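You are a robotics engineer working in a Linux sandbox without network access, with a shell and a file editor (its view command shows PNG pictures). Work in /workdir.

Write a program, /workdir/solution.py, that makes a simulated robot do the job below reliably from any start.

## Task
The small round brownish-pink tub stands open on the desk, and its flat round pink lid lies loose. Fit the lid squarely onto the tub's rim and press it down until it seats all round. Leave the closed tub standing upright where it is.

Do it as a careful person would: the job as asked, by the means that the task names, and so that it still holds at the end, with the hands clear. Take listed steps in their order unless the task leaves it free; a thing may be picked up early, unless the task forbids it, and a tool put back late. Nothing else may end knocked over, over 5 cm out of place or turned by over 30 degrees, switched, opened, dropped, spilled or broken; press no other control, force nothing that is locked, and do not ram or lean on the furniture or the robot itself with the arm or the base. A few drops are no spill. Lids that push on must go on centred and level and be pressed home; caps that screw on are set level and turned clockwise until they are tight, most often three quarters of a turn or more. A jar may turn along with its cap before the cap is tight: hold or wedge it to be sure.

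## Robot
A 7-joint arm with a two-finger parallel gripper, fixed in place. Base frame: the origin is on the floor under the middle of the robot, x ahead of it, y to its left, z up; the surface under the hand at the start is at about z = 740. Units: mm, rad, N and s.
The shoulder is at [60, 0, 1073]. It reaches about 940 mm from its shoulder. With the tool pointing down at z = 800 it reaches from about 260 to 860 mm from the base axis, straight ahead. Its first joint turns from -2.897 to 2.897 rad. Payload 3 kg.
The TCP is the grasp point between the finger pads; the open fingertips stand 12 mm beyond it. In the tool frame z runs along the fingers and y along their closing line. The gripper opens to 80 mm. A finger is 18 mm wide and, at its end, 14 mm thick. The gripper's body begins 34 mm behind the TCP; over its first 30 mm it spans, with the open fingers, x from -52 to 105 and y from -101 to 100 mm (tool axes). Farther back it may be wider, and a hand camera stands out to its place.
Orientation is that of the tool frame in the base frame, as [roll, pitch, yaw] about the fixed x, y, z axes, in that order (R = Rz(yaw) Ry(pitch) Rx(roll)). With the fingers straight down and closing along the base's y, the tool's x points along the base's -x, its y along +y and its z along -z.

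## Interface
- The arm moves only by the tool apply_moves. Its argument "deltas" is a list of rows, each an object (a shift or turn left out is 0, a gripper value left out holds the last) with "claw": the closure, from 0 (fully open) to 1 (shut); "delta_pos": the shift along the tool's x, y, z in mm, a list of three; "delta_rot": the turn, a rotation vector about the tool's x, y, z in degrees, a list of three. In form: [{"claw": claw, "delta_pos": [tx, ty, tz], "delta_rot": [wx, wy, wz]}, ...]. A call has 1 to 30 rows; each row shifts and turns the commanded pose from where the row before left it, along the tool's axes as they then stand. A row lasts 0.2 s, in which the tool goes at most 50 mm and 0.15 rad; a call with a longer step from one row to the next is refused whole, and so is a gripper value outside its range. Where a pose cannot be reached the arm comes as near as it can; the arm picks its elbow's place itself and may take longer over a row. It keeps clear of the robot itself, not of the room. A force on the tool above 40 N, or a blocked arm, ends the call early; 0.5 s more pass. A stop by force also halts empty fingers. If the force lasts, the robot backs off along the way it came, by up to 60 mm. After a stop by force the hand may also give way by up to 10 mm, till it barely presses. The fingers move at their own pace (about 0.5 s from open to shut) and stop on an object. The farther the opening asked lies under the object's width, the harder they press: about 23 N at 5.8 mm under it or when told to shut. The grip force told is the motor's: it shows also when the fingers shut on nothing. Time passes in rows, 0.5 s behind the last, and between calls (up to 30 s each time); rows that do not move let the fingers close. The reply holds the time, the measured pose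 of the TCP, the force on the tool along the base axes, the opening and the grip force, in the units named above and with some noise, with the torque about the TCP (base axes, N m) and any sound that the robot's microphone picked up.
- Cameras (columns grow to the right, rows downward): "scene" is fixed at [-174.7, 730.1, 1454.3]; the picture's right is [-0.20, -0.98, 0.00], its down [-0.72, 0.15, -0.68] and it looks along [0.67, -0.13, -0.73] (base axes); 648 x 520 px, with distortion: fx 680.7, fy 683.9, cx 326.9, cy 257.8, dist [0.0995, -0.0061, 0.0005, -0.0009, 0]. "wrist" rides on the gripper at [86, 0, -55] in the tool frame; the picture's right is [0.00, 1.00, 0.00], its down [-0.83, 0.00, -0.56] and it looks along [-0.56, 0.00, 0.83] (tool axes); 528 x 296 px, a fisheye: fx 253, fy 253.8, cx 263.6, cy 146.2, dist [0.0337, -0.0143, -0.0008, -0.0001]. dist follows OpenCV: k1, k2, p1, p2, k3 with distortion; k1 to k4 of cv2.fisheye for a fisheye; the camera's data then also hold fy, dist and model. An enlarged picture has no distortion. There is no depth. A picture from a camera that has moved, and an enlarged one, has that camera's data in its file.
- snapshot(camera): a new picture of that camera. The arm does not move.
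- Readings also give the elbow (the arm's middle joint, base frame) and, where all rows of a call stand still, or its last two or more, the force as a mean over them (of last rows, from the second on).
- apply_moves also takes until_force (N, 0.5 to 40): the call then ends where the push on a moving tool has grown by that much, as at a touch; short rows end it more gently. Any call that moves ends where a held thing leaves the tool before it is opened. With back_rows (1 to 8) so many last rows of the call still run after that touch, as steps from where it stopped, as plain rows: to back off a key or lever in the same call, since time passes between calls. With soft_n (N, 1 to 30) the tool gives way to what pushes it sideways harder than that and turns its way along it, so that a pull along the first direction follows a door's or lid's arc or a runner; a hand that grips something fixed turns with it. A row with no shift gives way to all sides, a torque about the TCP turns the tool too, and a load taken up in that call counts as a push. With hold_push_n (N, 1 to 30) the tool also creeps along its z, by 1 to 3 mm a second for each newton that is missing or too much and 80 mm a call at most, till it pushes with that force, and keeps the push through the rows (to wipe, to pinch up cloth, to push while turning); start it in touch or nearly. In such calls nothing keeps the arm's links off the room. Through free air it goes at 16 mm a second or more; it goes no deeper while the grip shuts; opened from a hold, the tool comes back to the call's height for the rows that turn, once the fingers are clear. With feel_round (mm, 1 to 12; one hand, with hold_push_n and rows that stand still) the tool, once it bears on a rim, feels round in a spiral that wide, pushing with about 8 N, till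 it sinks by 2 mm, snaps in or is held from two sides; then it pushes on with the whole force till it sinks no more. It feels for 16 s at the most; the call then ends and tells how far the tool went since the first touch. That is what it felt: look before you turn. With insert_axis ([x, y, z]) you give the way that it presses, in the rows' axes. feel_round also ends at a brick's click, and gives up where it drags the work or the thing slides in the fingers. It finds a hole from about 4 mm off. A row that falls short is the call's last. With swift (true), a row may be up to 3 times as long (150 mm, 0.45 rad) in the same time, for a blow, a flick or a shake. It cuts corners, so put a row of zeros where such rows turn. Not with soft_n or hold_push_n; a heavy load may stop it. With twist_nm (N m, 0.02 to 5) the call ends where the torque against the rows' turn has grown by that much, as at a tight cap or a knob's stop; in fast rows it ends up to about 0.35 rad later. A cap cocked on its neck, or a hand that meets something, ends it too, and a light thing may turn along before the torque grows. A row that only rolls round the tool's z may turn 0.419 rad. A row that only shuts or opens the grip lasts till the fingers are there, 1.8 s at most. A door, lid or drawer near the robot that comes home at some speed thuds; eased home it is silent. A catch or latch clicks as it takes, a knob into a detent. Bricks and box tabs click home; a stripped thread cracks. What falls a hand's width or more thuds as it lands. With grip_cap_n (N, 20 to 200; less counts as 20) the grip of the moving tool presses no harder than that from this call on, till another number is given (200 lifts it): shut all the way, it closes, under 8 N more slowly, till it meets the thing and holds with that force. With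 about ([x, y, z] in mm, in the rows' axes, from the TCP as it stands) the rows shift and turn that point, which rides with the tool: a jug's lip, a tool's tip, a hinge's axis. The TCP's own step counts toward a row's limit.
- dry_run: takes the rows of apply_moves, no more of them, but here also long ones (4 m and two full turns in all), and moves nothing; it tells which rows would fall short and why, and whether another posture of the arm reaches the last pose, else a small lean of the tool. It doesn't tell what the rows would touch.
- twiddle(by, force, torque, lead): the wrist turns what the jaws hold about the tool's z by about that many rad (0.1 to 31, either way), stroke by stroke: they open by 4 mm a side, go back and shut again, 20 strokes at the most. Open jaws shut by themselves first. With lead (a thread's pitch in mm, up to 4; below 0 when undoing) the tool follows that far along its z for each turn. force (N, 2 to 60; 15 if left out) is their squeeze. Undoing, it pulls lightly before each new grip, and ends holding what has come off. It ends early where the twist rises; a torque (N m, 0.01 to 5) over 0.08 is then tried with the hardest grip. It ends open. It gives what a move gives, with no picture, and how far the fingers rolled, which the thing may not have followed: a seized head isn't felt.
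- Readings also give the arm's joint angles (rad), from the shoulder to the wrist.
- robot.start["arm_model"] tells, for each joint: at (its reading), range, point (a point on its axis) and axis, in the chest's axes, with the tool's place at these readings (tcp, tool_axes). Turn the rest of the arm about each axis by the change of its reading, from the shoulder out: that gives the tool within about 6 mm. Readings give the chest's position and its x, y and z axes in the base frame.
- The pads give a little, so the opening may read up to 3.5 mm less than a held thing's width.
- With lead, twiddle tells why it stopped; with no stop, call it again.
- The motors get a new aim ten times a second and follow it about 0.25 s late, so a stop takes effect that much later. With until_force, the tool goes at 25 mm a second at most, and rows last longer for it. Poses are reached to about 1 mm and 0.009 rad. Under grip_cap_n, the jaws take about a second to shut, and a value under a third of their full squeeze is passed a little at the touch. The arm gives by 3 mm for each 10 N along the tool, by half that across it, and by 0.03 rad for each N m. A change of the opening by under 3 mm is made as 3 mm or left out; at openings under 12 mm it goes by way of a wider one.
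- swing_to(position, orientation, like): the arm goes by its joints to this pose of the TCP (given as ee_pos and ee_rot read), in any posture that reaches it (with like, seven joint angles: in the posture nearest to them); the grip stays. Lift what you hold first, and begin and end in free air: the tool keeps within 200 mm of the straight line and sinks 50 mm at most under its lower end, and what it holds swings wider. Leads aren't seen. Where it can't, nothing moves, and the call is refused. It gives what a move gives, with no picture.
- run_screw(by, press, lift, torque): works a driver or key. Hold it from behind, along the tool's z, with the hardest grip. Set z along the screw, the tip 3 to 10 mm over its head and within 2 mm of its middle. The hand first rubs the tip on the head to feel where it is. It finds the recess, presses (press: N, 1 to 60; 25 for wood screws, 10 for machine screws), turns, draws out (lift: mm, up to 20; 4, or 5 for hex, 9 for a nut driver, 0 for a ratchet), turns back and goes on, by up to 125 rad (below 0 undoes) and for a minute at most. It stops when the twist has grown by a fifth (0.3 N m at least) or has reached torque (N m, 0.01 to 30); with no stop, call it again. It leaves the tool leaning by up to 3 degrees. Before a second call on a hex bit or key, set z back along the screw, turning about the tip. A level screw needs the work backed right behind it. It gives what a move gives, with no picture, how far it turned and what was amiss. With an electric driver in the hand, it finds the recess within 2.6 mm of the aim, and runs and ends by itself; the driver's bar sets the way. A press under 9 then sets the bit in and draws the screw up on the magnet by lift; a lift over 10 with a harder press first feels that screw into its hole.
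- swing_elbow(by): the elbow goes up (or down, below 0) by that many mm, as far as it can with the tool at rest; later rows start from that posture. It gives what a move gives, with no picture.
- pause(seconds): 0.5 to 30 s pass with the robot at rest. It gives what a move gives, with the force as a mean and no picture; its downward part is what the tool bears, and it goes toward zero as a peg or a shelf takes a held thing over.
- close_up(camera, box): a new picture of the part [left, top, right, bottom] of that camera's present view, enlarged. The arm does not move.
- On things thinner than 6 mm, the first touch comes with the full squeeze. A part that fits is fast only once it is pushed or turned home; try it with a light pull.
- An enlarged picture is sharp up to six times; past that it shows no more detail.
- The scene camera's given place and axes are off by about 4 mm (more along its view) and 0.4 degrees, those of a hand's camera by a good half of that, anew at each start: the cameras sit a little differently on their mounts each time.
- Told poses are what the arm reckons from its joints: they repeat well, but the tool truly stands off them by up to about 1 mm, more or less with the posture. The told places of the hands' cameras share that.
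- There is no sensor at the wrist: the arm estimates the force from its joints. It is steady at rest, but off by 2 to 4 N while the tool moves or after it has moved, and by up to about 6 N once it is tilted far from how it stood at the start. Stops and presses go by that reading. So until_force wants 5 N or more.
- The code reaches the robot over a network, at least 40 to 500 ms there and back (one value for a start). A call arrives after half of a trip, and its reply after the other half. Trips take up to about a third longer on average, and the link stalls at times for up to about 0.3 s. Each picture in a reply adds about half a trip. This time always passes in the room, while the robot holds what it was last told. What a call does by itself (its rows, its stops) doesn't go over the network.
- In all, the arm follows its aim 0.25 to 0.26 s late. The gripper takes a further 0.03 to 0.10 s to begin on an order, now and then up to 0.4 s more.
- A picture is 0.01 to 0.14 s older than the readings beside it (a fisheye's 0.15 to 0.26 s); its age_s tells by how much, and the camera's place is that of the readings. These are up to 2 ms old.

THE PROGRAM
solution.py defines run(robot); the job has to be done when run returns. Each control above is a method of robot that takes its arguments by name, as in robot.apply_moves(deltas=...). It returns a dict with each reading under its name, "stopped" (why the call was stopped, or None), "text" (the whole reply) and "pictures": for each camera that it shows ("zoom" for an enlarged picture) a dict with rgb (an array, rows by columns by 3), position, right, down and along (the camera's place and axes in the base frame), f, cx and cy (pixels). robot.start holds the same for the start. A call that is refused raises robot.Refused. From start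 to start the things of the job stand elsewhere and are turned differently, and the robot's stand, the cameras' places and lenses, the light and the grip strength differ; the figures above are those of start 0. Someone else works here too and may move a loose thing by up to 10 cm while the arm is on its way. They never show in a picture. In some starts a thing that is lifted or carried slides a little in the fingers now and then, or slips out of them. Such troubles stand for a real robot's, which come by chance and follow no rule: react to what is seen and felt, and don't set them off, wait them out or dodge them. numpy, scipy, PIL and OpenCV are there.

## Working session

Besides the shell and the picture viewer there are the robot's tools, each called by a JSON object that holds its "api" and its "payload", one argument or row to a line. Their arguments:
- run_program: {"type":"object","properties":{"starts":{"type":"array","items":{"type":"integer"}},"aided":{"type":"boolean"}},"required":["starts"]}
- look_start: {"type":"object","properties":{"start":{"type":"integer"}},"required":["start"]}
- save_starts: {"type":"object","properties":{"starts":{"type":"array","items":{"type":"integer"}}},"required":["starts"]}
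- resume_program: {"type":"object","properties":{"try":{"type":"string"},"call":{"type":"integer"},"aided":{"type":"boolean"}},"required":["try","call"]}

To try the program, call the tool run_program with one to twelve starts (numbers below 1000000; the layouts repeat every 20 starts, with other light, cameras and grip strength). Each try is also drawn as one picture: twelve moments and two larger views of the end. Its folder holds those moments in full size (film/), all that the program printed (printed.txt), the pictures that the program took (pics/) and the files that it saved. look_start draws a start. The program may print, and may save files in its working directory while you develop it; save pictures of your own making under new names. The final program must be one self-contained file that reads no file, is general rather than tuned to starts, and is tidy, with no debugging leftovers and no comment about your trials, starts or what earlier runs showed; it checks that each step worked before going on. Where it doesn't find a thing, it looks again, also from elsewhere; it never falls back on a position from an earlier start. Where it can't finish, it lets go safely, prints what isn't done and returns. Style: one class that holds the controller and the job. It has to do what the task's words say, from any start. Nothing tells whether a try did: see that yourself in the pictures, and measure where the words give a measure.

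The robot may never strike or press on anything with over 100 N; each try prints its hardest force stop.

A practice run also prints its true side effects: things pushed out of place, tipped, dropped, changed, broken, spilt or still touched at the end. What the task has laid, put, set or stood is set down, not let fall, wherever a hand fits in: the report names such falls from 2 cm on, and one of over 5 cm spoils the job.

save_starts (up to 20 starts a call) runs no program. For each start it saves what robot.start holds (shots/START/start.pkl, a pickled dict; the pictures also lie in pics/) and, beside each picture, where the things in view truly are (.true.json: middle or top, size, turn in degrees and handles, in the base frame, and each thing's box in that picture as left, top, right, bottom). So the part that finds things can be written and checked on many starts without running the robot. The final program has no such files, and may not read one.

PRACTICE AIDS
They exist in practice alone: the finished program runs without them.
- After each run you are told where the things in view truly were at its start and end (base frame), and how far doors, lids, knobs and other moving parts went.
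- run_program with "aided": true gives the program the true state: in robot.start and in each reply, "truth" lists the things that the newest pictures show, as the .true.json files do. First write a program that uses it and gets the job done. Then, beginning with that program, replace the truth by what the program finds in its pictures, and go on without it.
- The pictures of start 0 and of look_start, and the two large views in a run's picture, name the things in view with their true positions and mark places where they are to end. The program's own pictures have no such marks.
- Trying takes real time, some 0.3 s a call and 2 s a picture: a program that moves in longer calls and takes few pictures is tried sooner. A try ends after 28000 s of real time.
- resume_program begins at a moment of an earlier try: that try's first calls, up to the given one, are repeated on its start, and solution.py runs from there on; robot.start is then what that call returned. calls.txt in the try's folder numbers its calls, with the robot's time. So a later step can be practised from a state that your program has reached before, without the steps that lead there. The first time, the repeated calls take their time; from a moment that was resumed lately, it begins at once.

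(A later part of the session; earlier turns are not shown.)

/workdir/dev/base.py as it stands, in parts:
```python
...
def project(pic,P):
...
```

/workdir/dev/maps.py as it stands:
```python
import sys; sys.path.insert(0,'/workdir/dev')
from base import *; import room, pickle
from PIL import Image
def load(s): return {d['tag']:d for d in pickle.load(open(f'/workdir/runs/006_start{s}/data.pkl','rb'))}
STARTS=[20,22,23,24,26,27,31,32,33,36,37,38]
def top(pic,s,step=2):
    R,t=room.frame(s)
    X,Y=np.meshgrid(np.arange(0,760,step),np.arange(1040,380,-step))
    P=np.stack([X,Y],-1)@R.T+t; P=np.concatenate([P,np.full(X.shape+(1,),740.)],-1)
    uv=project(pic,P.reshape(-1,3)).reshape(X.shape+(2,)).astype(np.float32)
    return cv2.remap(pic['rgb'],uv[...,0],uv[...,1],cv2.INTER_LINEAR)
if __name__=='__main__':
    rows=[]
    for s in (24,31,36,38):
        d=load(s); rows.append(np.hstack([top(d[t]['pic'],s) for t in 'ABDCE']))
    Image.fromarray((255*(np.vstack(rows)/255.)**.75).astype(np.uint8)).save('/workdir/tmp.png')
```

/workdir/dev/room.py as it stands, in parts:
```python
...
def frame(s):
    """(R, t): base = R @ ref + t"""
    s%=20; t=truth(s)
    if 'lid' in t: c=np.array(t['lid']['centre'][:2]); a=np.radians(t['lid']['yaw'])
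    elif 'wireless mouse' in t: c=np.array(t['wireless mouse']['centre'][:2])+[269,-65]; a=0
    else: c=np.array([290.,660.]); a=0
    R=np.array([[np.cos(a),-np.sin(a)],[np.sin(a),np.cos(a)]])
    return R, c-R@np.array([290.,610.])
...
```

View /workdir/tmp.png

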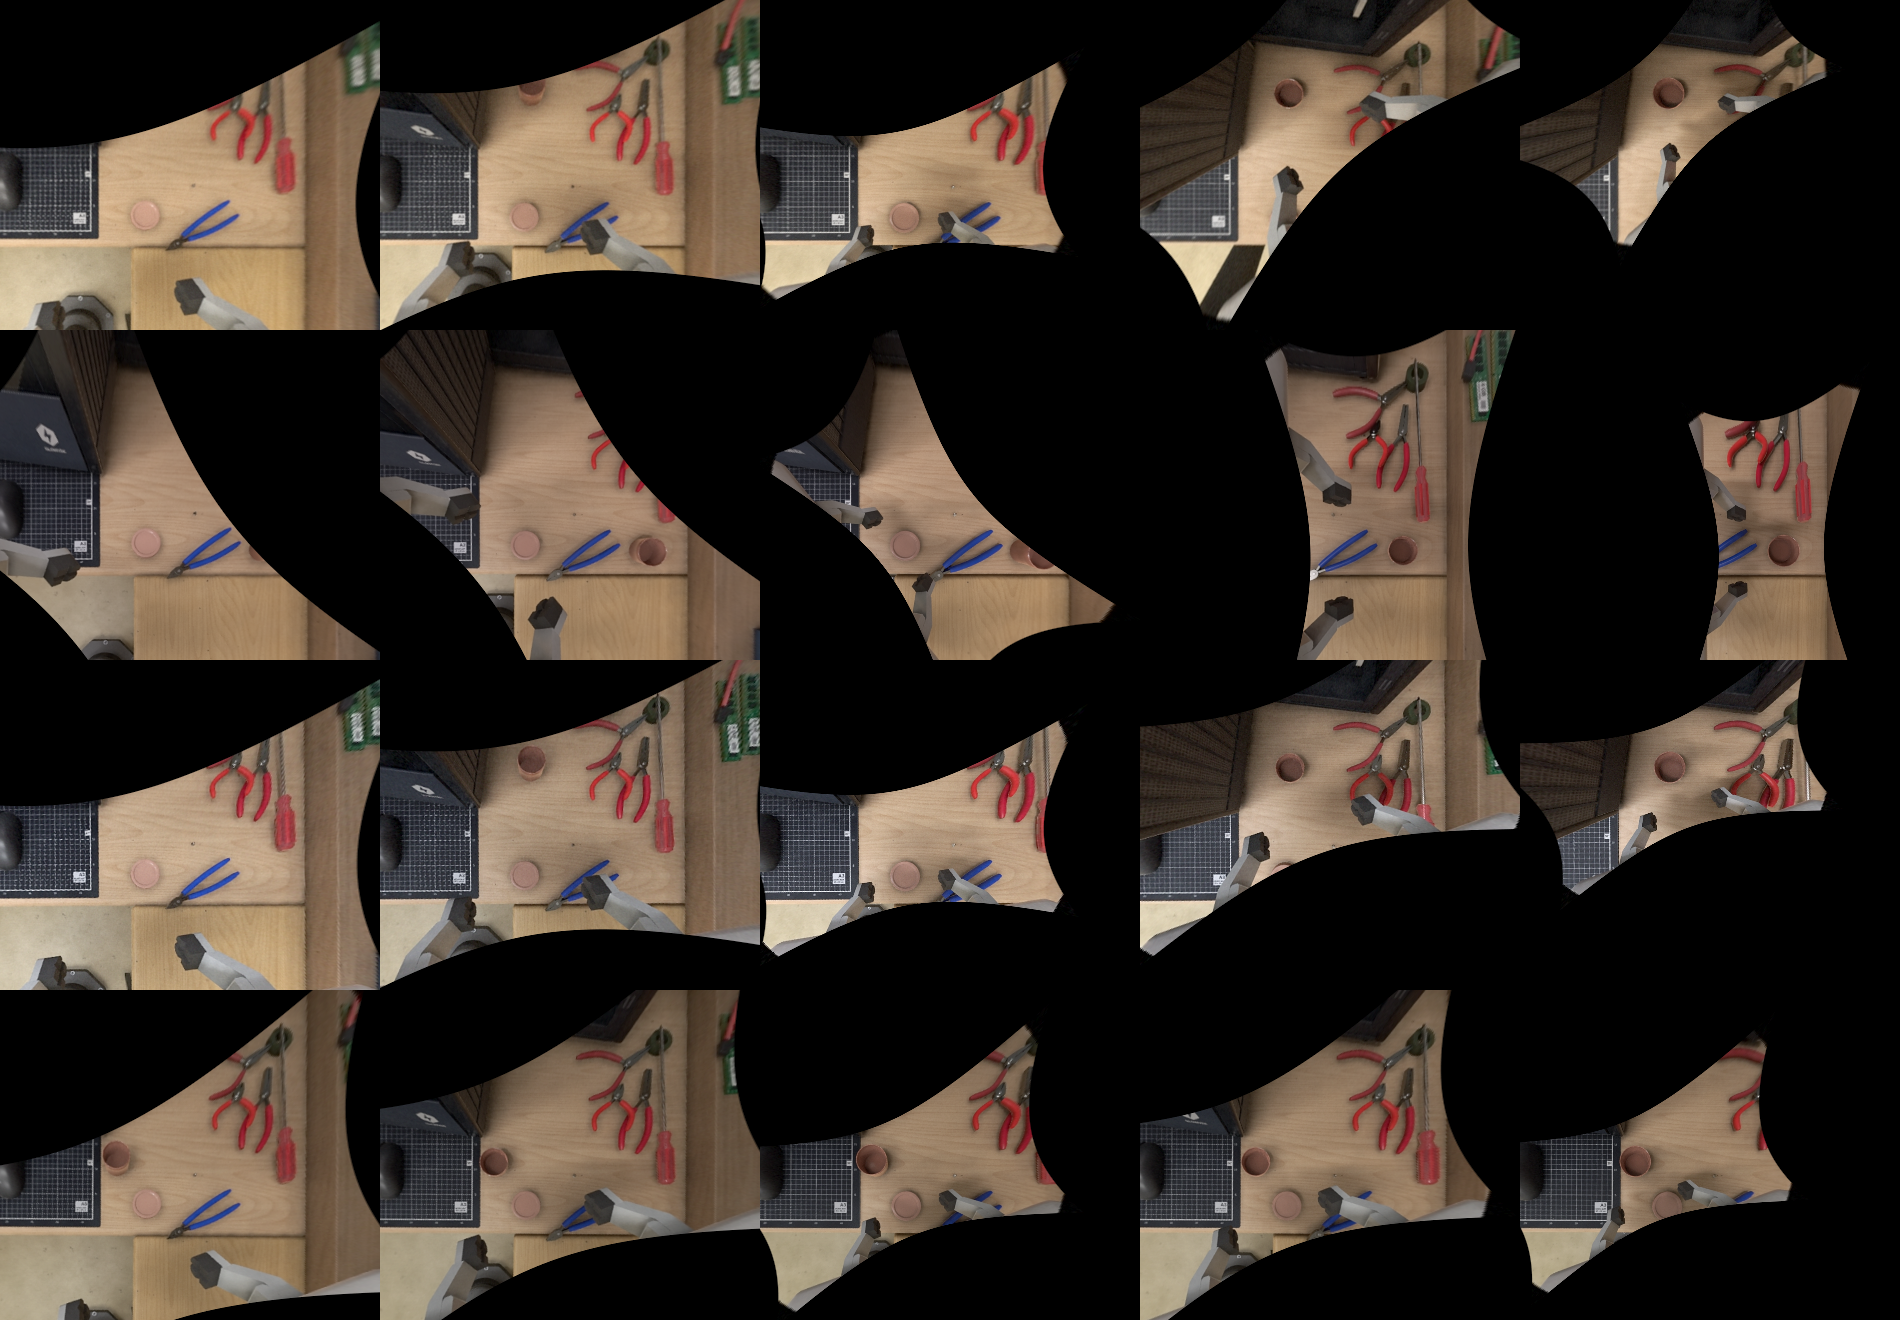

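```bash
cd /workdir
cat > dev/prof.py <<'EOF'
from maps import *
np.set_printoptions(linewidth=200,precision=2,suppress=True)
n=np.array([np.cos(np.radians(-8)),np.sin(np.radians(-8))]); a=np.array([-n[1],n[0]])
ds=np.array([-60,-40,-25,-15,-10,-6,-3,0,3,6,10,15,25,40])
print('      ',ds)
for s in (22,23,24,26,33,36,37):
    d=load(s); R,t=room.frame(s)
    for tag in 'BCE':
        pic=d[tag]['pic']
        def samp(p):
            uv=project(pic,np.c_[p@R.T+t,np.full(len(p),740.)]).astype(np.float32)
            return cv2.remap(pic['rgb'],uv[None,:,0],uv[None,:,1],cv2.INTER_LINEAR)[0].astype(float).mean(-1)
        al=np.arange(25,70,1.)[:,None]*a+[205.9,736.2]
        L0=np.median(samp(al+170*n))
        print(s,tag,int(L0),np.array([np.median(samp(al+x*n)) for x in ds])/max(L0,1))
EOF
cd dev; python3 prof.py; python3 -c "
from maps import *
im=Image.new('RGB',(1600,1200))
d=load(36)
im.paste(Image.fromarray((255*(d['C']['pic']['rgb']/255.)**.6).astype(np.uint8)).crop((0,0,300,225)).resize((800,600),Image.BICUBIC),(0,0))
im.paste(Image.fromarray((255*(d['E']['pic']['rgb']/255.)**.6).astype(np.uint8)).crop((0,0,300,225)).resize((800,600),Image.BICUBIC),(800,0))
for i,s in enumerate(STARTS[:8]):
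    im.paste(Image.fromarray(load(s)['ztub']['pic']['rgb']).resize((300,300)),((i%4)*400,600+(i//4)*300))
im.save('/workdir/tmp.png')"
```

```text
       [-60 -40 -25 -15 -10  -6  -3   0   3   6  10  15  25  40]
22 B 159 [0.16 0.23 0.22 0.23 0.22 0.23 0.29 0.32 0.36 0.44 0.52 0.61 0.76 0.92]
22 C 146 [0.21 0.12 0.18 0.15 0.16 0.16 0.22 0.33 0.44 0.53 0.65 0.73 0.89 1.02]
22 E 128 [0.21 0.19 0.18 0.17 0.09 0.12 0.23 0.39 0.52 0.6  0.69 0.79 1.02 1.21]
23 B 121 [0.16 0.21 0.23 0.22 0.21 0.19 0.21 0.27 0.3  0.35 0.43 0.55 0.69 0.84]
23 C 123 [0.22 0.23 0.19 0.19 0.19 0.17 0.16 0.21 0.29 0.41 0.54 0.63 0.79 0.97]
23 E 82 [0.28 0.22 0.21 0.21 0.21 0.15 0.15 0.29 0.48 0.63 0.76 0.88 1.13 1.4 ]
24 B 137 [0.17 0.23 0.11 0.22 0.21 0.22 0.26 0.3  0.36 0.42 0.53 0.63 0.76 0.88]
24 C 120 [0.22 0.18 0.19 0.18 0.17 0.19 0.26 0.36 0.46 0.53 0.64 0.73 0.94 1.12]
24 E 0 [ 14.    18.67  19.    17.33  16.    19.33  32.33  48.    57.    65.    74.67  86.67 115.67 137.67]
26 B 112 [0.13 0.23 0.22 0.22 0.21 0.22 0.28 0.31 0.36 0.45 0.53 0.61 0.76 0.87]
26 C 101 [0.17 0.16 0.15 0.13 0.13 0.11 0.17 0.26 0.35 0.45 0.51 0.62 0.77 0.87]
26 E 99 [0.   0.   0.13 0.13 0.13 0.06 0.13 0.27 0.39 0.46 0.54 0.63 0.83 0.97]
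33 B 96 [0.12 0.15 0.24 0.22 0.21 0.19 0.2  0.25 0.28 0.34 0.47 0.6  0.77 0.97]
33 C 83 [0.23 0.12 0.15 0.14 0.13 0.1  0.15 0.25 0.38 0.51 0.64 0.78 0.99 1.17]
33 E 75 [0.18 0.16 0.17 0.14 0.08 0.12 0.23 0.41 0.54 0.64 0.75 0.88 1.1  1.36]
36 B 122 [0.17 0.22 0.07 0.21 0.19 0.23 0.27 0.31 0.38 0.44 0.54 0.66 0.77 0.91]
36 C 88 [0.31 0.29 0.25 0.24 0.22 0.25 0.32 0.44 0.58 0.69 0.8  0.95 1.17 1.37]
36 E 57 [0.45 0.31 0.32 0.31 0.24 0.32 0.58 0.83 1.01 1.12 1.28 1.49 1.82 2.08]
37 B 93 [0.26 0.32 0.18 0.34 0.32 0.36 0.41 0.47 0.57 0.7  0.86 1.   1.21 1.43]
37 C 66 [0.4  0.29 0.28 0.25 0.22 0.4  0.6  0.81 0.98 1.1  1.24 1.42 1.68 1.97]
37 E 51 [0.39 0.37 0.34 0.17 0.29 0.68 0.97 1.15 1.32 1.45 1.73 1.97 2.24 2.67]
```

View /workdir/tmp.png

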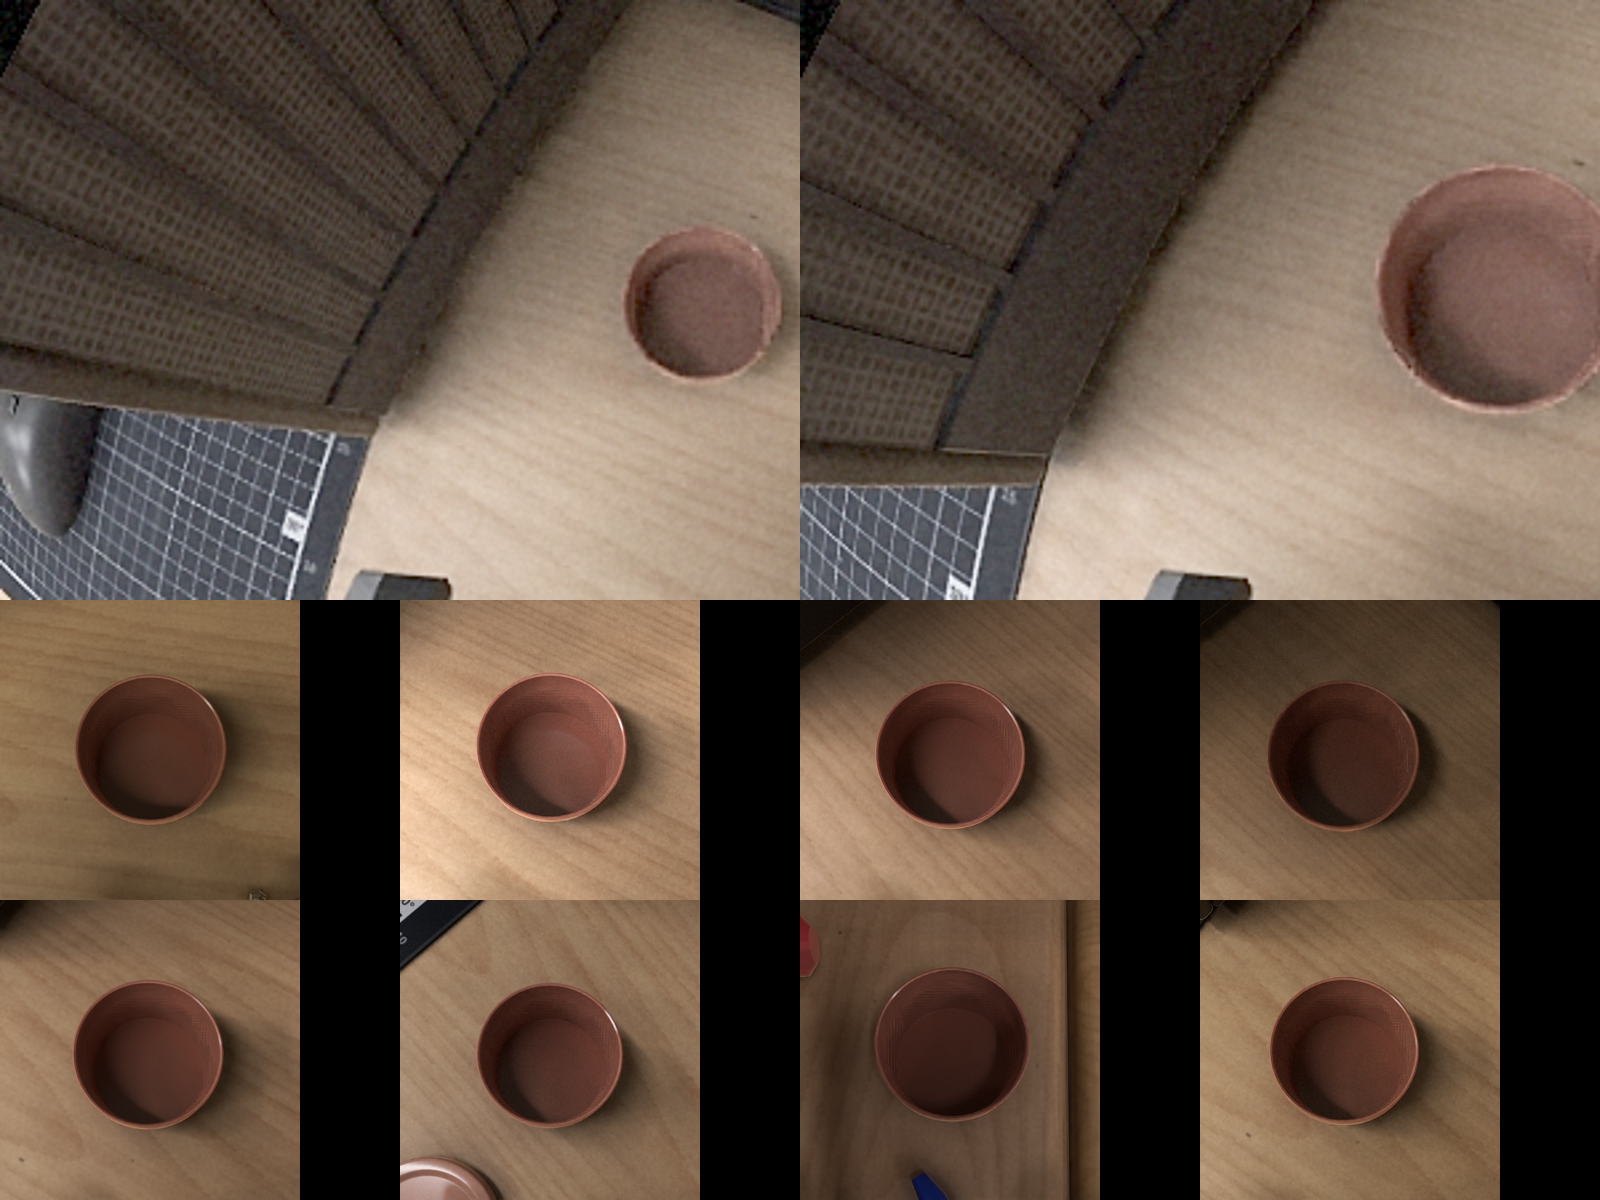

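```bash
cd /workdir
cat > dev/vis.py <<'EOF'
import numpy as np, cv2

DESK_Z = 740.0
# radius at the top, radius at the foot, height
LID = (28.2, 28.2, 8.5)
TUB = (24.6, 23.5, 31.0)


def project(pic, points):
    """Pixel positions of base-frame points; points behind the camera land far outside."""
    d = np.asarray(points, float) - pic["position"]
    x, y, z = d @ pic["right"], d @ pic["down"], d @ pic["along"]
    ahead = z > 0.2 * np.linalg.norm(d, axis=-1)
    z = np.where(ahead, z, 1.0)
    a, b = x / z, y / z
    k = pic.get("dist")
    if pic.get("model") == "fisheye":
        r = np.hypot(a, b) + 1e-9
        t = np.arctan(r)
        gain = t * np.polyval([k[3], k[2], k[1], k[0], 1.0], t * t) / r
        a, b = a * gain, b * gain
    elif k is not None:
        r2 = a * a + b * b
        ahead &= r2 < 2.0
        gain = np.polyval([k[4], k[1], k[0], 1.0], r2)
        a, b = (a * gain + 2 * k[2] * a * b + k[3] * (r2 + 2 * a * a),
                b * gain + 2 * k[3] * a * b + k[2] * (r2 + 2 * b * b))
    uv = np.stack([pic["cx"] + pic["f"] * a, pic["cy"] + pic.get("fy", pic["f"]) * b], -1)
    return np.where(ahead[..., None], uv, -1e3).astype(np.float32)


def sample(pic, image, xy, z):
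    """Values of an image at the points xy (rows by columns by 2) of a level plane; NaN outside."""
    uv = project(pic, np.dstack([xy, np.full(xy.shape[:2], z)]))
    return cv2.remap(image, uv[..., 0], uv[..., 1], cv2.INTER_LINEAR,
                     borderMode=cv2.BORDER_CONSTANT, borderValue=(np.nan,) * 4)


def colour_channels(pic, blur):
    """Log brightness, red over green and green over blue: the last two ignore shadows."""
    rgb = cv2.GaussianBlur(pic["rgb"].astype(np.float32), (0, 0), blur)
    r, g, b = np.log(rgb + 3.0).transpose(2, 0, 1)
    return np.dstack([np.log(rgb.mean(2) + 3.0), r - g, g - b])


def grid(centre, half, step):
    axis = np.arange(-half, half + step / 2, step)
    return np.dstack(np.meshgrid(centre[0] + axis, centre[1] + axis))


def ring(count):
    angles = np.arange(count) * 2 * np.pi / count
    return np.column_stack([np.cos(angles), np.sin(angles)])


def outline(eye, centre, top, shape, normal):
    """Outline of an upright round thing seen from eye, as points in the plane of its top."""
    r_top, r_foot, height = shape
    scale = (eye[2] - top) / (eye[2] - top + height)
    upper = centre + r_top * normal
    lower = eye[:2] + (centre + r_foot * normal - eye[:2]) * scale
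    return np.where(((lower - upper) * normal).sum(-1, keepdims=True) > 0, lower, upper)


def candidates(pic, shape, top, centre, half, count=4):
    """Places where something pinker than its surroundings has the given outline."""
    pixel = np.linalg.norm(np.r_[centre, top] - pic["position"]) / pic["f"]
    channels = colour_channels(pic, float(np.clip(1.2 / pixel, 0.8, 6.0)))
    pink = channels[..., 1] - channels[..., 2]
    cells = grid(centre, half, 2.5)
    score = np.zeros(cells.shape[:2], np.float32)
    for normal in ring(20):
        edge = outline(pic["position"], cells, top, shape, normal)
        step = sample(pic, pink, edge - 3.5 * normal, top) - sample(pic, pink, edge + 3.5 * normal, top)
        score += np.nan_to_num(np.clip(step / 0.15, -0.5, 1.0)) / 20
    found = []
    for _ in range(count):
        best = np.unravel_index(score.argmax(), score.shape)
        found.append((float(score[best]), cells[best]))
        score[np.linalg.norm(cells - cells[best], axis=2) < 25] = -1
    return found


def fit_outline(pic, shape, centre, top, free_height):
    """Fit the outline to the edge of the pink patch: (middle of the top, share of the edge that fits)."""
    eye = pic["position"]
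    pixel = np.linalg.norm(np.r_[centre, top] - eye) / pic["f"]
    channels = colour_channels(pic, max(0.7, 0.3 / pixel))
    pink = channels[..., 1] - channels[..., 2]
    normals = ring(90)
    tangents = normals[:, ::-1] * [-1, 1]
    tolerance = max(0.5, 0.8 * pixel)
    place, share = np.r_[centre, top], 0.0
    for reach in (7.0, 3.5, 2.0 + pixel):
        offsets = np.arange(-reach - 1, reach + 1, 0.1)
        edge = outline(eye, place[:2], place[2], shape, normals)
        rays = edge[:, None] + offsets[:, None] * normals[:, None]
        profile = np.mean([sample(pic, pink, rays + side * tangents[:, None], place[2])
                           for side in (-0.7, 0.0, 0.7)], axis=0)
        gap = int(max(6, 10 * pixel))
        drop = np.nan_to_num(profile[:, :-2 * gap] - profile[:, 2 * gap:])
        drop = cv2.GaussianBlur(drop, (15, 1), 3)
        found = offsets[gap:-gap][drop.argmax(1)]
        valid = drop.max(1) > 0.05
        if valid.sum() < 20:
            return place, 0.0
        lower = outline(eye, place[:2], place[2] + 1, shape, normals)
        lower = eye[:2] + (lower - eye[:2]) * (eye[2] - place[2]) / (eye[2] - place[2] - 1)
        rise = ((lower - edge) * normals).sum(1)
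        design = np.column_stack([normals, rise]) if free_height else normals
        weight = valid.astype(float)
        for width in (4.0, 2.0, 1.0, 0.7, 0.5, 0.5):
            shift = np.linalg.lstsq(design * weight[:, None], found * weight, rcond=None)[0]
            miss = np.abs(found - design @ shift)
            weight = valid / (1 + (miss / (width * 2 * tolerance)) ** 2)
        place[:len(shift)] += shift
        share = float(np.mean(valid & (miss < tolerance)))
    return place, share


def tint(pic, shape, place):
    """Colour of a thing's top against the desk beside it."""
    channels = colour_channels(pic, 1.0)
    normals = ring(36)
    inner = place[:2] + np.linspace(0.2, 0.85, 6)[:, None, None] * shape[0] * normals
    outer = outline(pic["position"], place[:2], place[2], shape, normals) + np.array([6, 10, 14])[:, None, None] * normals
    inside, outside = (sample(pic, channels, xy, place[2]).reshape(-1, 3) for xy in (inner, outer))
    return np.nanmedian(inside, 0) - np.nanmedian(outside, 0), np.nanmedian(inside, 0), np.nanmedian(outside, 0)
EOF
cat > dev/t_fit.py <<'EOF'
from maps import load, STARTS, room
from vis import *
import warnings; warnings.simplefilter('ignore')
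np.set_printoptions(linewidth=200,precision=2,suppress=True,floatmode='fixed')
for tag,shape,key in (('zlid',LID,'lid'),('ztub',TUB,'small tub')):
  print(tag)
  for s in STARTS:
    d=load(s); pic=d[tag]['pic']; c=room.lid(s) if key=='lid' else room.tub(s); top=DESK_Z+shape[2]
    R=d[tag]['pose'][1]; f=R[:2,2]/np.hypot(*R[:2,2]); y=R[:2,1]
    sc,xy=candidates(pic,shape,top,c+[9,-7],30,1)[0]
    p,sh=fit_outline(pic,shape,xy,top,True); p2,sh2=fit_outline(pic,shape,xy,top,False)
    e=p[:2]-c; e2=p2[:2]-c
    print(s,'%.2f'%sc,'free',np.array([e@f,e@y,p[2]-top]),'%.2f'%sh,'fixed',np.array([e2@f,e2@y]),'%.2f'%sh2,*tint(pic,shape,p))
EOF
cd dev; time python3 t_fit.py
```

```text
zlid
20 1.00 free [-0.08 -0.02  0.11] 1.00 fixed [-0.09 -0.01] 1.00 [-0.09  0.11 -0.10] [4.53 0.34 0.25] [4.62 0.23 0.35]
22 1.00 free [ 1.74  0.12 -0.51] 1.00 fixed [1.83 0.13] 1.00 [-0.12  0.11 -0.10] [4.83 0.33 0.15] [4.95 0.22 0.25]
23 1.00 free [-2.55  0.16 -1.88] 1.00 fixed [-2.17  0.15] 0.94 [-0.15  0.11 -0.10] [4.59 0.36 0.18] [4.73 0.25 0.27]
24 1.00 free [-2.61 -2.62  1.46] 1.00 fixed [-2.91 -2.65] 1.00 [-0.15  0.11 -0.09] [4.59 0.36 0.23] [4.74 0.25 0.32]
26 1.00 free [-0.68 -1.78 -1.37] 1.00 fixed [-0.42 -1.77] 1.00 [-0.10  0.11 -0.10] [4.49 0.35 0.18] [4.59 0.24 0.28]
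27 1.00 free [-1.43 -0.45 -4.27] 1.00 fixed [-0.55 -0.43] 0.01 [-0.12  0.11 -0.10] [4.51 0.34 0.16] [4.63 0.23 0.26]
31 1.00 free [0.68 0.22 3.36] 1.00 fixed [0.06 0.19] 0.19 [-0.09  0.11 -0.10] [4.38 0.37 0.15] [4.47 0.26 0.25]
32 1.00 free [ 0.20 -3.11 -2.63] 1.00 fixed [ 0.72 -3.05] 0.63 [-0.12  0.11 -0.10] [4.56 0.35 0.22] [4.67 0.24 0.32]
33 1.00 free [0.14 3.34 3.75] 1.00 fixed [-0.60  3.37] 0.08 [-0.12  0.11 -0.10] [4.37 0.39 0.23] [4.49 0.28 0.33]
36 1.00 free [ 0.22 -0.73  1.73] 1.00 fixed [-0.13 -0.73] 0.99 [-0.14  0.11 -0.10] [4.51 0.32 0.14] [4.65 0.21 0.24]
37 1.00 free [ 3.01 -0.31  3.10] 1.00 fixed [ 2.46 -0.30] 0.67 [-0.14  0.12 -0.10] [4.66 0.35 0.18] [4.80 0.24 0.28]
38 1.00 free [-0.19  1.73  0.16] 1.00 fixed [-0.22  1.73] 1.00 [-0.07  0.11 -0.11] [4.57 0.34 0.17] [4.63 0.23 0.28]
ztub
20 1.00 free [0.06 0.23 2.88] 0.86 fixed [1.39 0.13] 0.52 [-0.61  0.26 -0.04] [3.99 0.49 0.30] [4.60 0.23 0.35]
22 1.00 free [1.27 0.30 1.93] 0.82 fixed [2.22 0.10] 0.66 [-0.57  0.25 -0.06] [4.40 0.46 0.18] [4.97 0.22 0.24]
23 1.00 free [-1.56 -0.39  0.27] 0.97 fixed [-1.48 -0.41] 0.99 [-0.47  0.29 -0.05] [4.08 0.54 0.21] [4.55 0.24 0.25]
24 0.99 free [-2.50 -2.50  3.99] 0.89 fixed [-0.80 -2.90] 0.46 [-0.54  0.31 -0.03] [3.76 0.56 0.30] [4.30 0.25 0.32]
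26 1.00 free [-1.50 -0.71  1.26] 0.89 fixed [-0.94 -0.82] 0.82 [-0.70  0.28 -0.05] [4.02 0.52 0.22] [4.72 0.24 0.27]
27 1.00 free [-1.04 -0.18 -1.93] 0.94 fixed [-1.52 -0.09] 0.82 [-0.79  0.30 -0.04] [4.00 0.51 0.20] [4.79 0.21 0.24]
31 1.00 free [1.10 0.19 5.34] 0.87 fixed [3.48 0.12] 0.26 [-0.67  0.31 -0.04] [3.69 0.59 0.23] [4.35 0.28 0.26]
32 1.00 free [ 0.03 -2.16  0.13] 0.87 fixed [ 0.08 -2.15] 0.87 [-0.74  0.30 -0.04] [4.00 0.53 0.27] [4.75 0.23 0.31]
33 1.00 free [-0.61  3.86  5.70] 0.89 fixed [1.92 3.75] 0.27 [-0.56  0.25 -0.05] [3.91 0.54 0.27] [4.47 0.29 0.32]
36 0.99 free [ 0.10 -0.64  3.95] 0.92 fixed [ 1.70 -0.79] 0.41 [-0.46  0.27 -0.06] [3.94 0.49 0.17] [4.40 0.22 0.23]
37 1.00 free [ 2.77 -0.16  5.25] 0.83 fixed [ 5.18 -0.41] 0.38 [-0.80  0.27 -0.06] [4.10 0.49 0.22] [4.90 0.22 0.28]
38 1.00 free [-0.49  2.48  2.49] 0.76 fixed [0.54 2.87] 0.63 [-0.53  0.30 -0.04] [3.90 0.52 0.22] [4.43 0.22 0.26]
real	0m1.485s
user	0m1.375s
sys	0m0.250s
```

```bash
cd /workdir && ls -la . dev runs && cat dev/vis.py
```

```text
.:
total 15556
drwxr-xr-x  7 agent agent    4096 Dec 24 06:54 .
drwxr-xr-x 22 root  root     4096 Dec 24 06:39 ..
drwxr-xr-x  2 agent agent    4096 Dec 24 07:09 dev
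-rw-r--r--  1 agent agent 2995950 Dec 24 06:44 m_scene0.png
-rw-r--r--  1 agent agent 2960351 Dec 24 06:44 m_scene1.png
-rw-r--r--  1 agent agent 2819911 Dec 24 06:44 m_scene2.png
-rw-r--r--  1 agent agent  989125 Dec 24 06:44 m_scene3.png
-rw-r--r--  1 agent agent 4221548 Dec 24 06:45 m_wrist.png
drwxr-xr-x  2 agent agent    4096 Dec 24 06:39 pics
drwxr-xr-x 18 agent agent    4096 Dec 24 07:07 runs
drwxr-xr-x 22 agent agent    4096 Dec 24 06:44 shots
-rw-r--r--  1 agent agent    9350 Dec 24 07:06 solution.py
drwxr-xr-x  3 agent agent    4096 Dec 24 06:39 start0
-rw-r--r--  1 agent agent 1885769 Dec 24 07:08 tmp.png

dev:
total 64
drwxr-xr-x 2 agent agent 4096 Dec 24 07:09 .
drwxr-xr-x 7 agent agent 4096 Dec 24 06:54 ..
-rw-r--r-- 1 agent agent 2842 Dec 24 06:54 base.py
-rw-r--r-- 1 agent agent 2492 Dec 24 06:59 base2.py
-rw-r--r-- 1 agent agent 1300 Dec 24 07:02 base3.py
-rw-r--r-- 1 agent agent 2646 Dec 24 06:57 feas.py
-rw-r--r-- 1 agent agent 1823 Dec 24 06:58 ik.py
-rw-r--r-- 1 agent agent  846 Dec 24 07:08 maps.py
-rw-r--r-- 1 agent agent 1626 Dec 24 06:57 overlay.py
-rw-r--r-- 1 agent agent  837 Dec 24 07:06 plan.txt
-rw-r--r-- 1 agent agent  751 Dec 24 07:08 prof.py
-rw-r--r-- 1 agent agent  810 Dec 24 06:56 room.py
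-rw-r--r-- 1 agent agent  744 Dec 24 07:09 t_fit.py
-rw-r--r-- 1 agent agent 1077 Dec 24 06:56 top.py
-rw-r--r-- 1 agent agent 5933 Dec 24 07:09 vis.py

runs:
total 72
drwxr-xr-x 18 agent agent 4096 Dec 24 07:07 .
drwxr-xr-x  7 agent agent 4096 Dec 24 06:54 ..
drwxr-xr-x  4 agent agent 4096 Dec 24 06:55 002_start16
drwxr-xr-x  4 agent agent 4096 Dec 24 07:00 003_start1
drwxr-xr-x  4 agent agent 4096 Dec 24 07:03 004_start1
drwxr-xr-x  4 agent agent 4096 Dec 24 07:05 005_start1
drwxr-xr-x  4 agent agent 4096 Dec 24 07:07 006_start20
drwxr-xr-x  4 agent agent 4096 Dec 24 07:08 006_start22
drwxr-xr-x  4 agent agent 4096 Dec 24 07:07 006_start23
drwxr-xr-x  4 agent agent 4096 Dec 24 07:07 006_start24
drwxr-xr-x  4 agent agent 4096 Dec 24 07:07 006_start26
drwxr-xr-x  4 agent agent 4096 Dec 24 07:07 006_start27
drwxr-xr-x  4 agent agent 4096 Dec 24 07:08 006_start31
drwxr-xr-x  4 agent agent 4096 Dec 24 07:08 006_start32
drwxr-xr-x  4 agent agent 4096 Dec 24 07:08 006_start33
drwxr-xr-x  4 agent agent 4096 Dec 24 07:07 006_start36
drwxr-xr-x  4 agent agent 4096 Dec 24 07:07 006_start37
drwxr-xr-x  4 agent agent 4096 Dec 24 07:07 006_start38
import numpy as np, cv2

DESK_Z = 740.0
# radius at the top, radius at the foot, height
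LID = (28.2, 28.2, 8.5)
TUB = (24.6, 23.5, 31.0)


def project(pic, points):
    """Pixel positions of base-frame points; points behind the camera land far outside."""
    d = np.asarray(points, float) - pic["position"]
    x, y, z = d @ pic["right"], d @ pic["down"], d @ pic["along"]
    ahead = z > 0.2 * np.linalg.norm(d, axis=-1)
    z = np.where(ahead, z, 1.0)
    a, b = x / z, y / z
    k = pic.get("dist")
    if pic.get("model") == "fisheye":
        r = np.hypot(a, b) + 1e-9
        t = np.arctan(r)
        gain = t * np.polyval([k[3], k[2], k[1], k[0], 1.0], t * t) / r
        a, b = a * gain, b * gain
    elif k is not None:
        r2 = a * a + b * b
        ahead &= r2 < 2.0
        gain = np.polyval([k[4], k[1], k[0], 1.0], r2)
        a, b = (a * gain + 2 * k[2] * a * b + k[3] * (r2 + 2 * a * a),
                b * gain + 2 * k[3] * a * b + k[2] * (r2 + 2 * b * b))
    uv = np.stack([pic["cx"] + pic["f"] * a, pic["cy"] + pic.get("fy", pic["f"]) * b], -1)
    return np.where(ahead[..., None], uv, -1e3).astype(np.float32)


def sample(pic, image, xy, z):
    """Values of an image at the points xy (rows by columns by 2) of a level plane; NaN outside."""
    uv = project(pic, np.dstack([xy, np.full(xy.shape[:2], z)]))
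    return cv2.remap(image, uv[..., 0], uv[..., 1], cv2.INTER_LINEAR,
                     borderMode=cv2.BORDER_CONSTANT, borderValue=(np.nan,) * 4)


def colour_channels(pic, blur):
    """Log brightness, red over green and green over blue: the last two ignore shadows."""
    rgb = cv2.GaussianBlur(pic["rgb"].astype(np.float32), (0, 0), blur)
    r, g, b = np.log(rgb + 3.0).transpose(2, 0, 1)
    return np.dstack([np.log(rgb.mean(2) + 3.0), r - g, g - b])


def grid(centre, half, step):
    axis = np.arange(-half, half + step / 2, step)
    return np.dstack(np.meshgrid(centre[0] + axis, centre[1] + axis))


def ring(count):
    angles = np.arange(count) * 2 * np.pi / count
    return np.column_stack([np.cos(angles), np.sin(angles)])


def outline(eye, centre, top, shape, normal):
    """Outline of an upright round thing seen from eye, as points in the plane of its top."""
    r_top, r_foot, height = shape
    scale = (eye[2] - top) / (eye[2] - top + height)
    upper = centre + r_top * normal
    lower = eye[:2] + (centre + r_foot * normal - eye[:2]) * scale
    return np.where(((lower - upper) * normal).sum(-1, keepdims=True) > 0, lower, upper)


def candidates(pic, shape, top, centre, half, count=4):
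    """Places where something pinker than its surroundings has the given outline."""
    pixel = np.linalg.norm(np.r_[centre, top] - pic["position"]) / pic["f"]
    channels = colour_channels(pic, float(np.clip(1.2 / pixel, 0.8, 6.0)))
    pink = channels[..., 1] - channels[..., 2]
    cells = grid(centre, half, 2.5)
    score = np.zeros(cells.shape[:2], np.float32)
    for normal in ring(20):
        edge = outline(pic["position"], cells, top, shape, normal)
        step = sample(pic, pink, edge - 3.5 * normal, top) - sample(pic, pink, edge + 3.5 * normal, top)
        score += np.nan_to_num(np.clip(step / 0.15, -0.5, 1.0)) / 20
    found = []
    for _ in range(count):
        best = np.unravel_index(score.argmax(), score.shape)
        found.append((float(score[best]), cells[best]))
        score[np.linalg.norm(cells - cells[best], axis=2) < 25] = -1
    return found


def fit_outline(pic, shape, centre, top, free_height):
    """Fit the outline to the edge of the pink patch: (middle of the top, share of the edge that fits)."""
    eye = pic["position"]
    pixel = np.linalg.norm(np.r_[centre, top] - eye) / pic["f"]
    channels = colour_channels(pic, max(0.7, 0.3 / pixel))
    pink = channels[..., 1] - channels[..., 2]
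    normals = ring(90)
    tangents = normals[:, ::-1] * [-1, 1]
    tolerance = max(0.5, 0.8 * pixel)
    place, share = np.r_[centre, top], 0.0
    for reach in (7.0, 3.5, 2.0 + pixel):
        offsets = np.arange(-reach - 1, reach + 1, 0.1)
        edge = outline(eye, place[:2], place[2], shape, normals)
        rays = edge[:, None] + offsets[:, None] * normals[:, None]
        profile = np.mean([sample(pic, pink, rays + side * tangents[:, None], place[2])
                           for side in (-0.7, 0.0, 0.7)], axis=0)
        gap = int(max(6, 10 * pixel))
        drop = np.nan_to_num(profile[:, :-2 * gap] - profile[:, 2 * gap:])
        drop = cv2.GaussianBlur(drop, (15, 1), 3)
        found = offsets[gap:-gap][drop.argmax(1)]
        valid = drop.max(1) > 0.05
        if valid.sum() < 20:
            return place, 0.0
        lower = outline(eye, place[:2], place[2] + 1, shape, normals)
        lower = eye[:2] + (lower - eye[:2]) * (eye[2] - place[2]) / (eye[2] - place[2] - 1)
        rise = ((lower - edge) * normals).sum(1)
        design = np.column_stack([normals, rise]) if free_height else normals
        weight = valid.astype(float)
        for width in (4.0, 2.0, 1.0, 0.7, 0.5, 0.5):
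            shift = np.linalg.lstsq(design * weight[:, None], found * weight, rcond=None)[0]
            miss = np.abs(found - design @ shift)
            weight = valid / (1 + (miss / (width * 2 * tolerance)) ** 2)
        place[:len(shift)] += shift
        share = float(np.mean(valid & (miss < tolerance)))
    return place, share


def tint(pic, shape, place):
    """Colour of a thing's top against the desk beside it."""
    channels = colour_channels(pic, 1.0)
    normals = ring(36)
    inner = place[:2] + np.linspace(0.2, 0.85, 6)[:, None, None] * shape[0] * normals
    outer = outline(pic["position"], place[:2], place[2], shape, normals) + np.array([6, 10, 14])[:, None, None] * normals
    inside, outside = (sample(pic, channels, xy, place[2]).reshape(-1, 3) for xy in (inner, outer))
    return np.nanmedian(inside, 0) - np.nanmedian(outside, 0), np.nanmedian(inside, 0), np.nanmedian(outside, 0)
```

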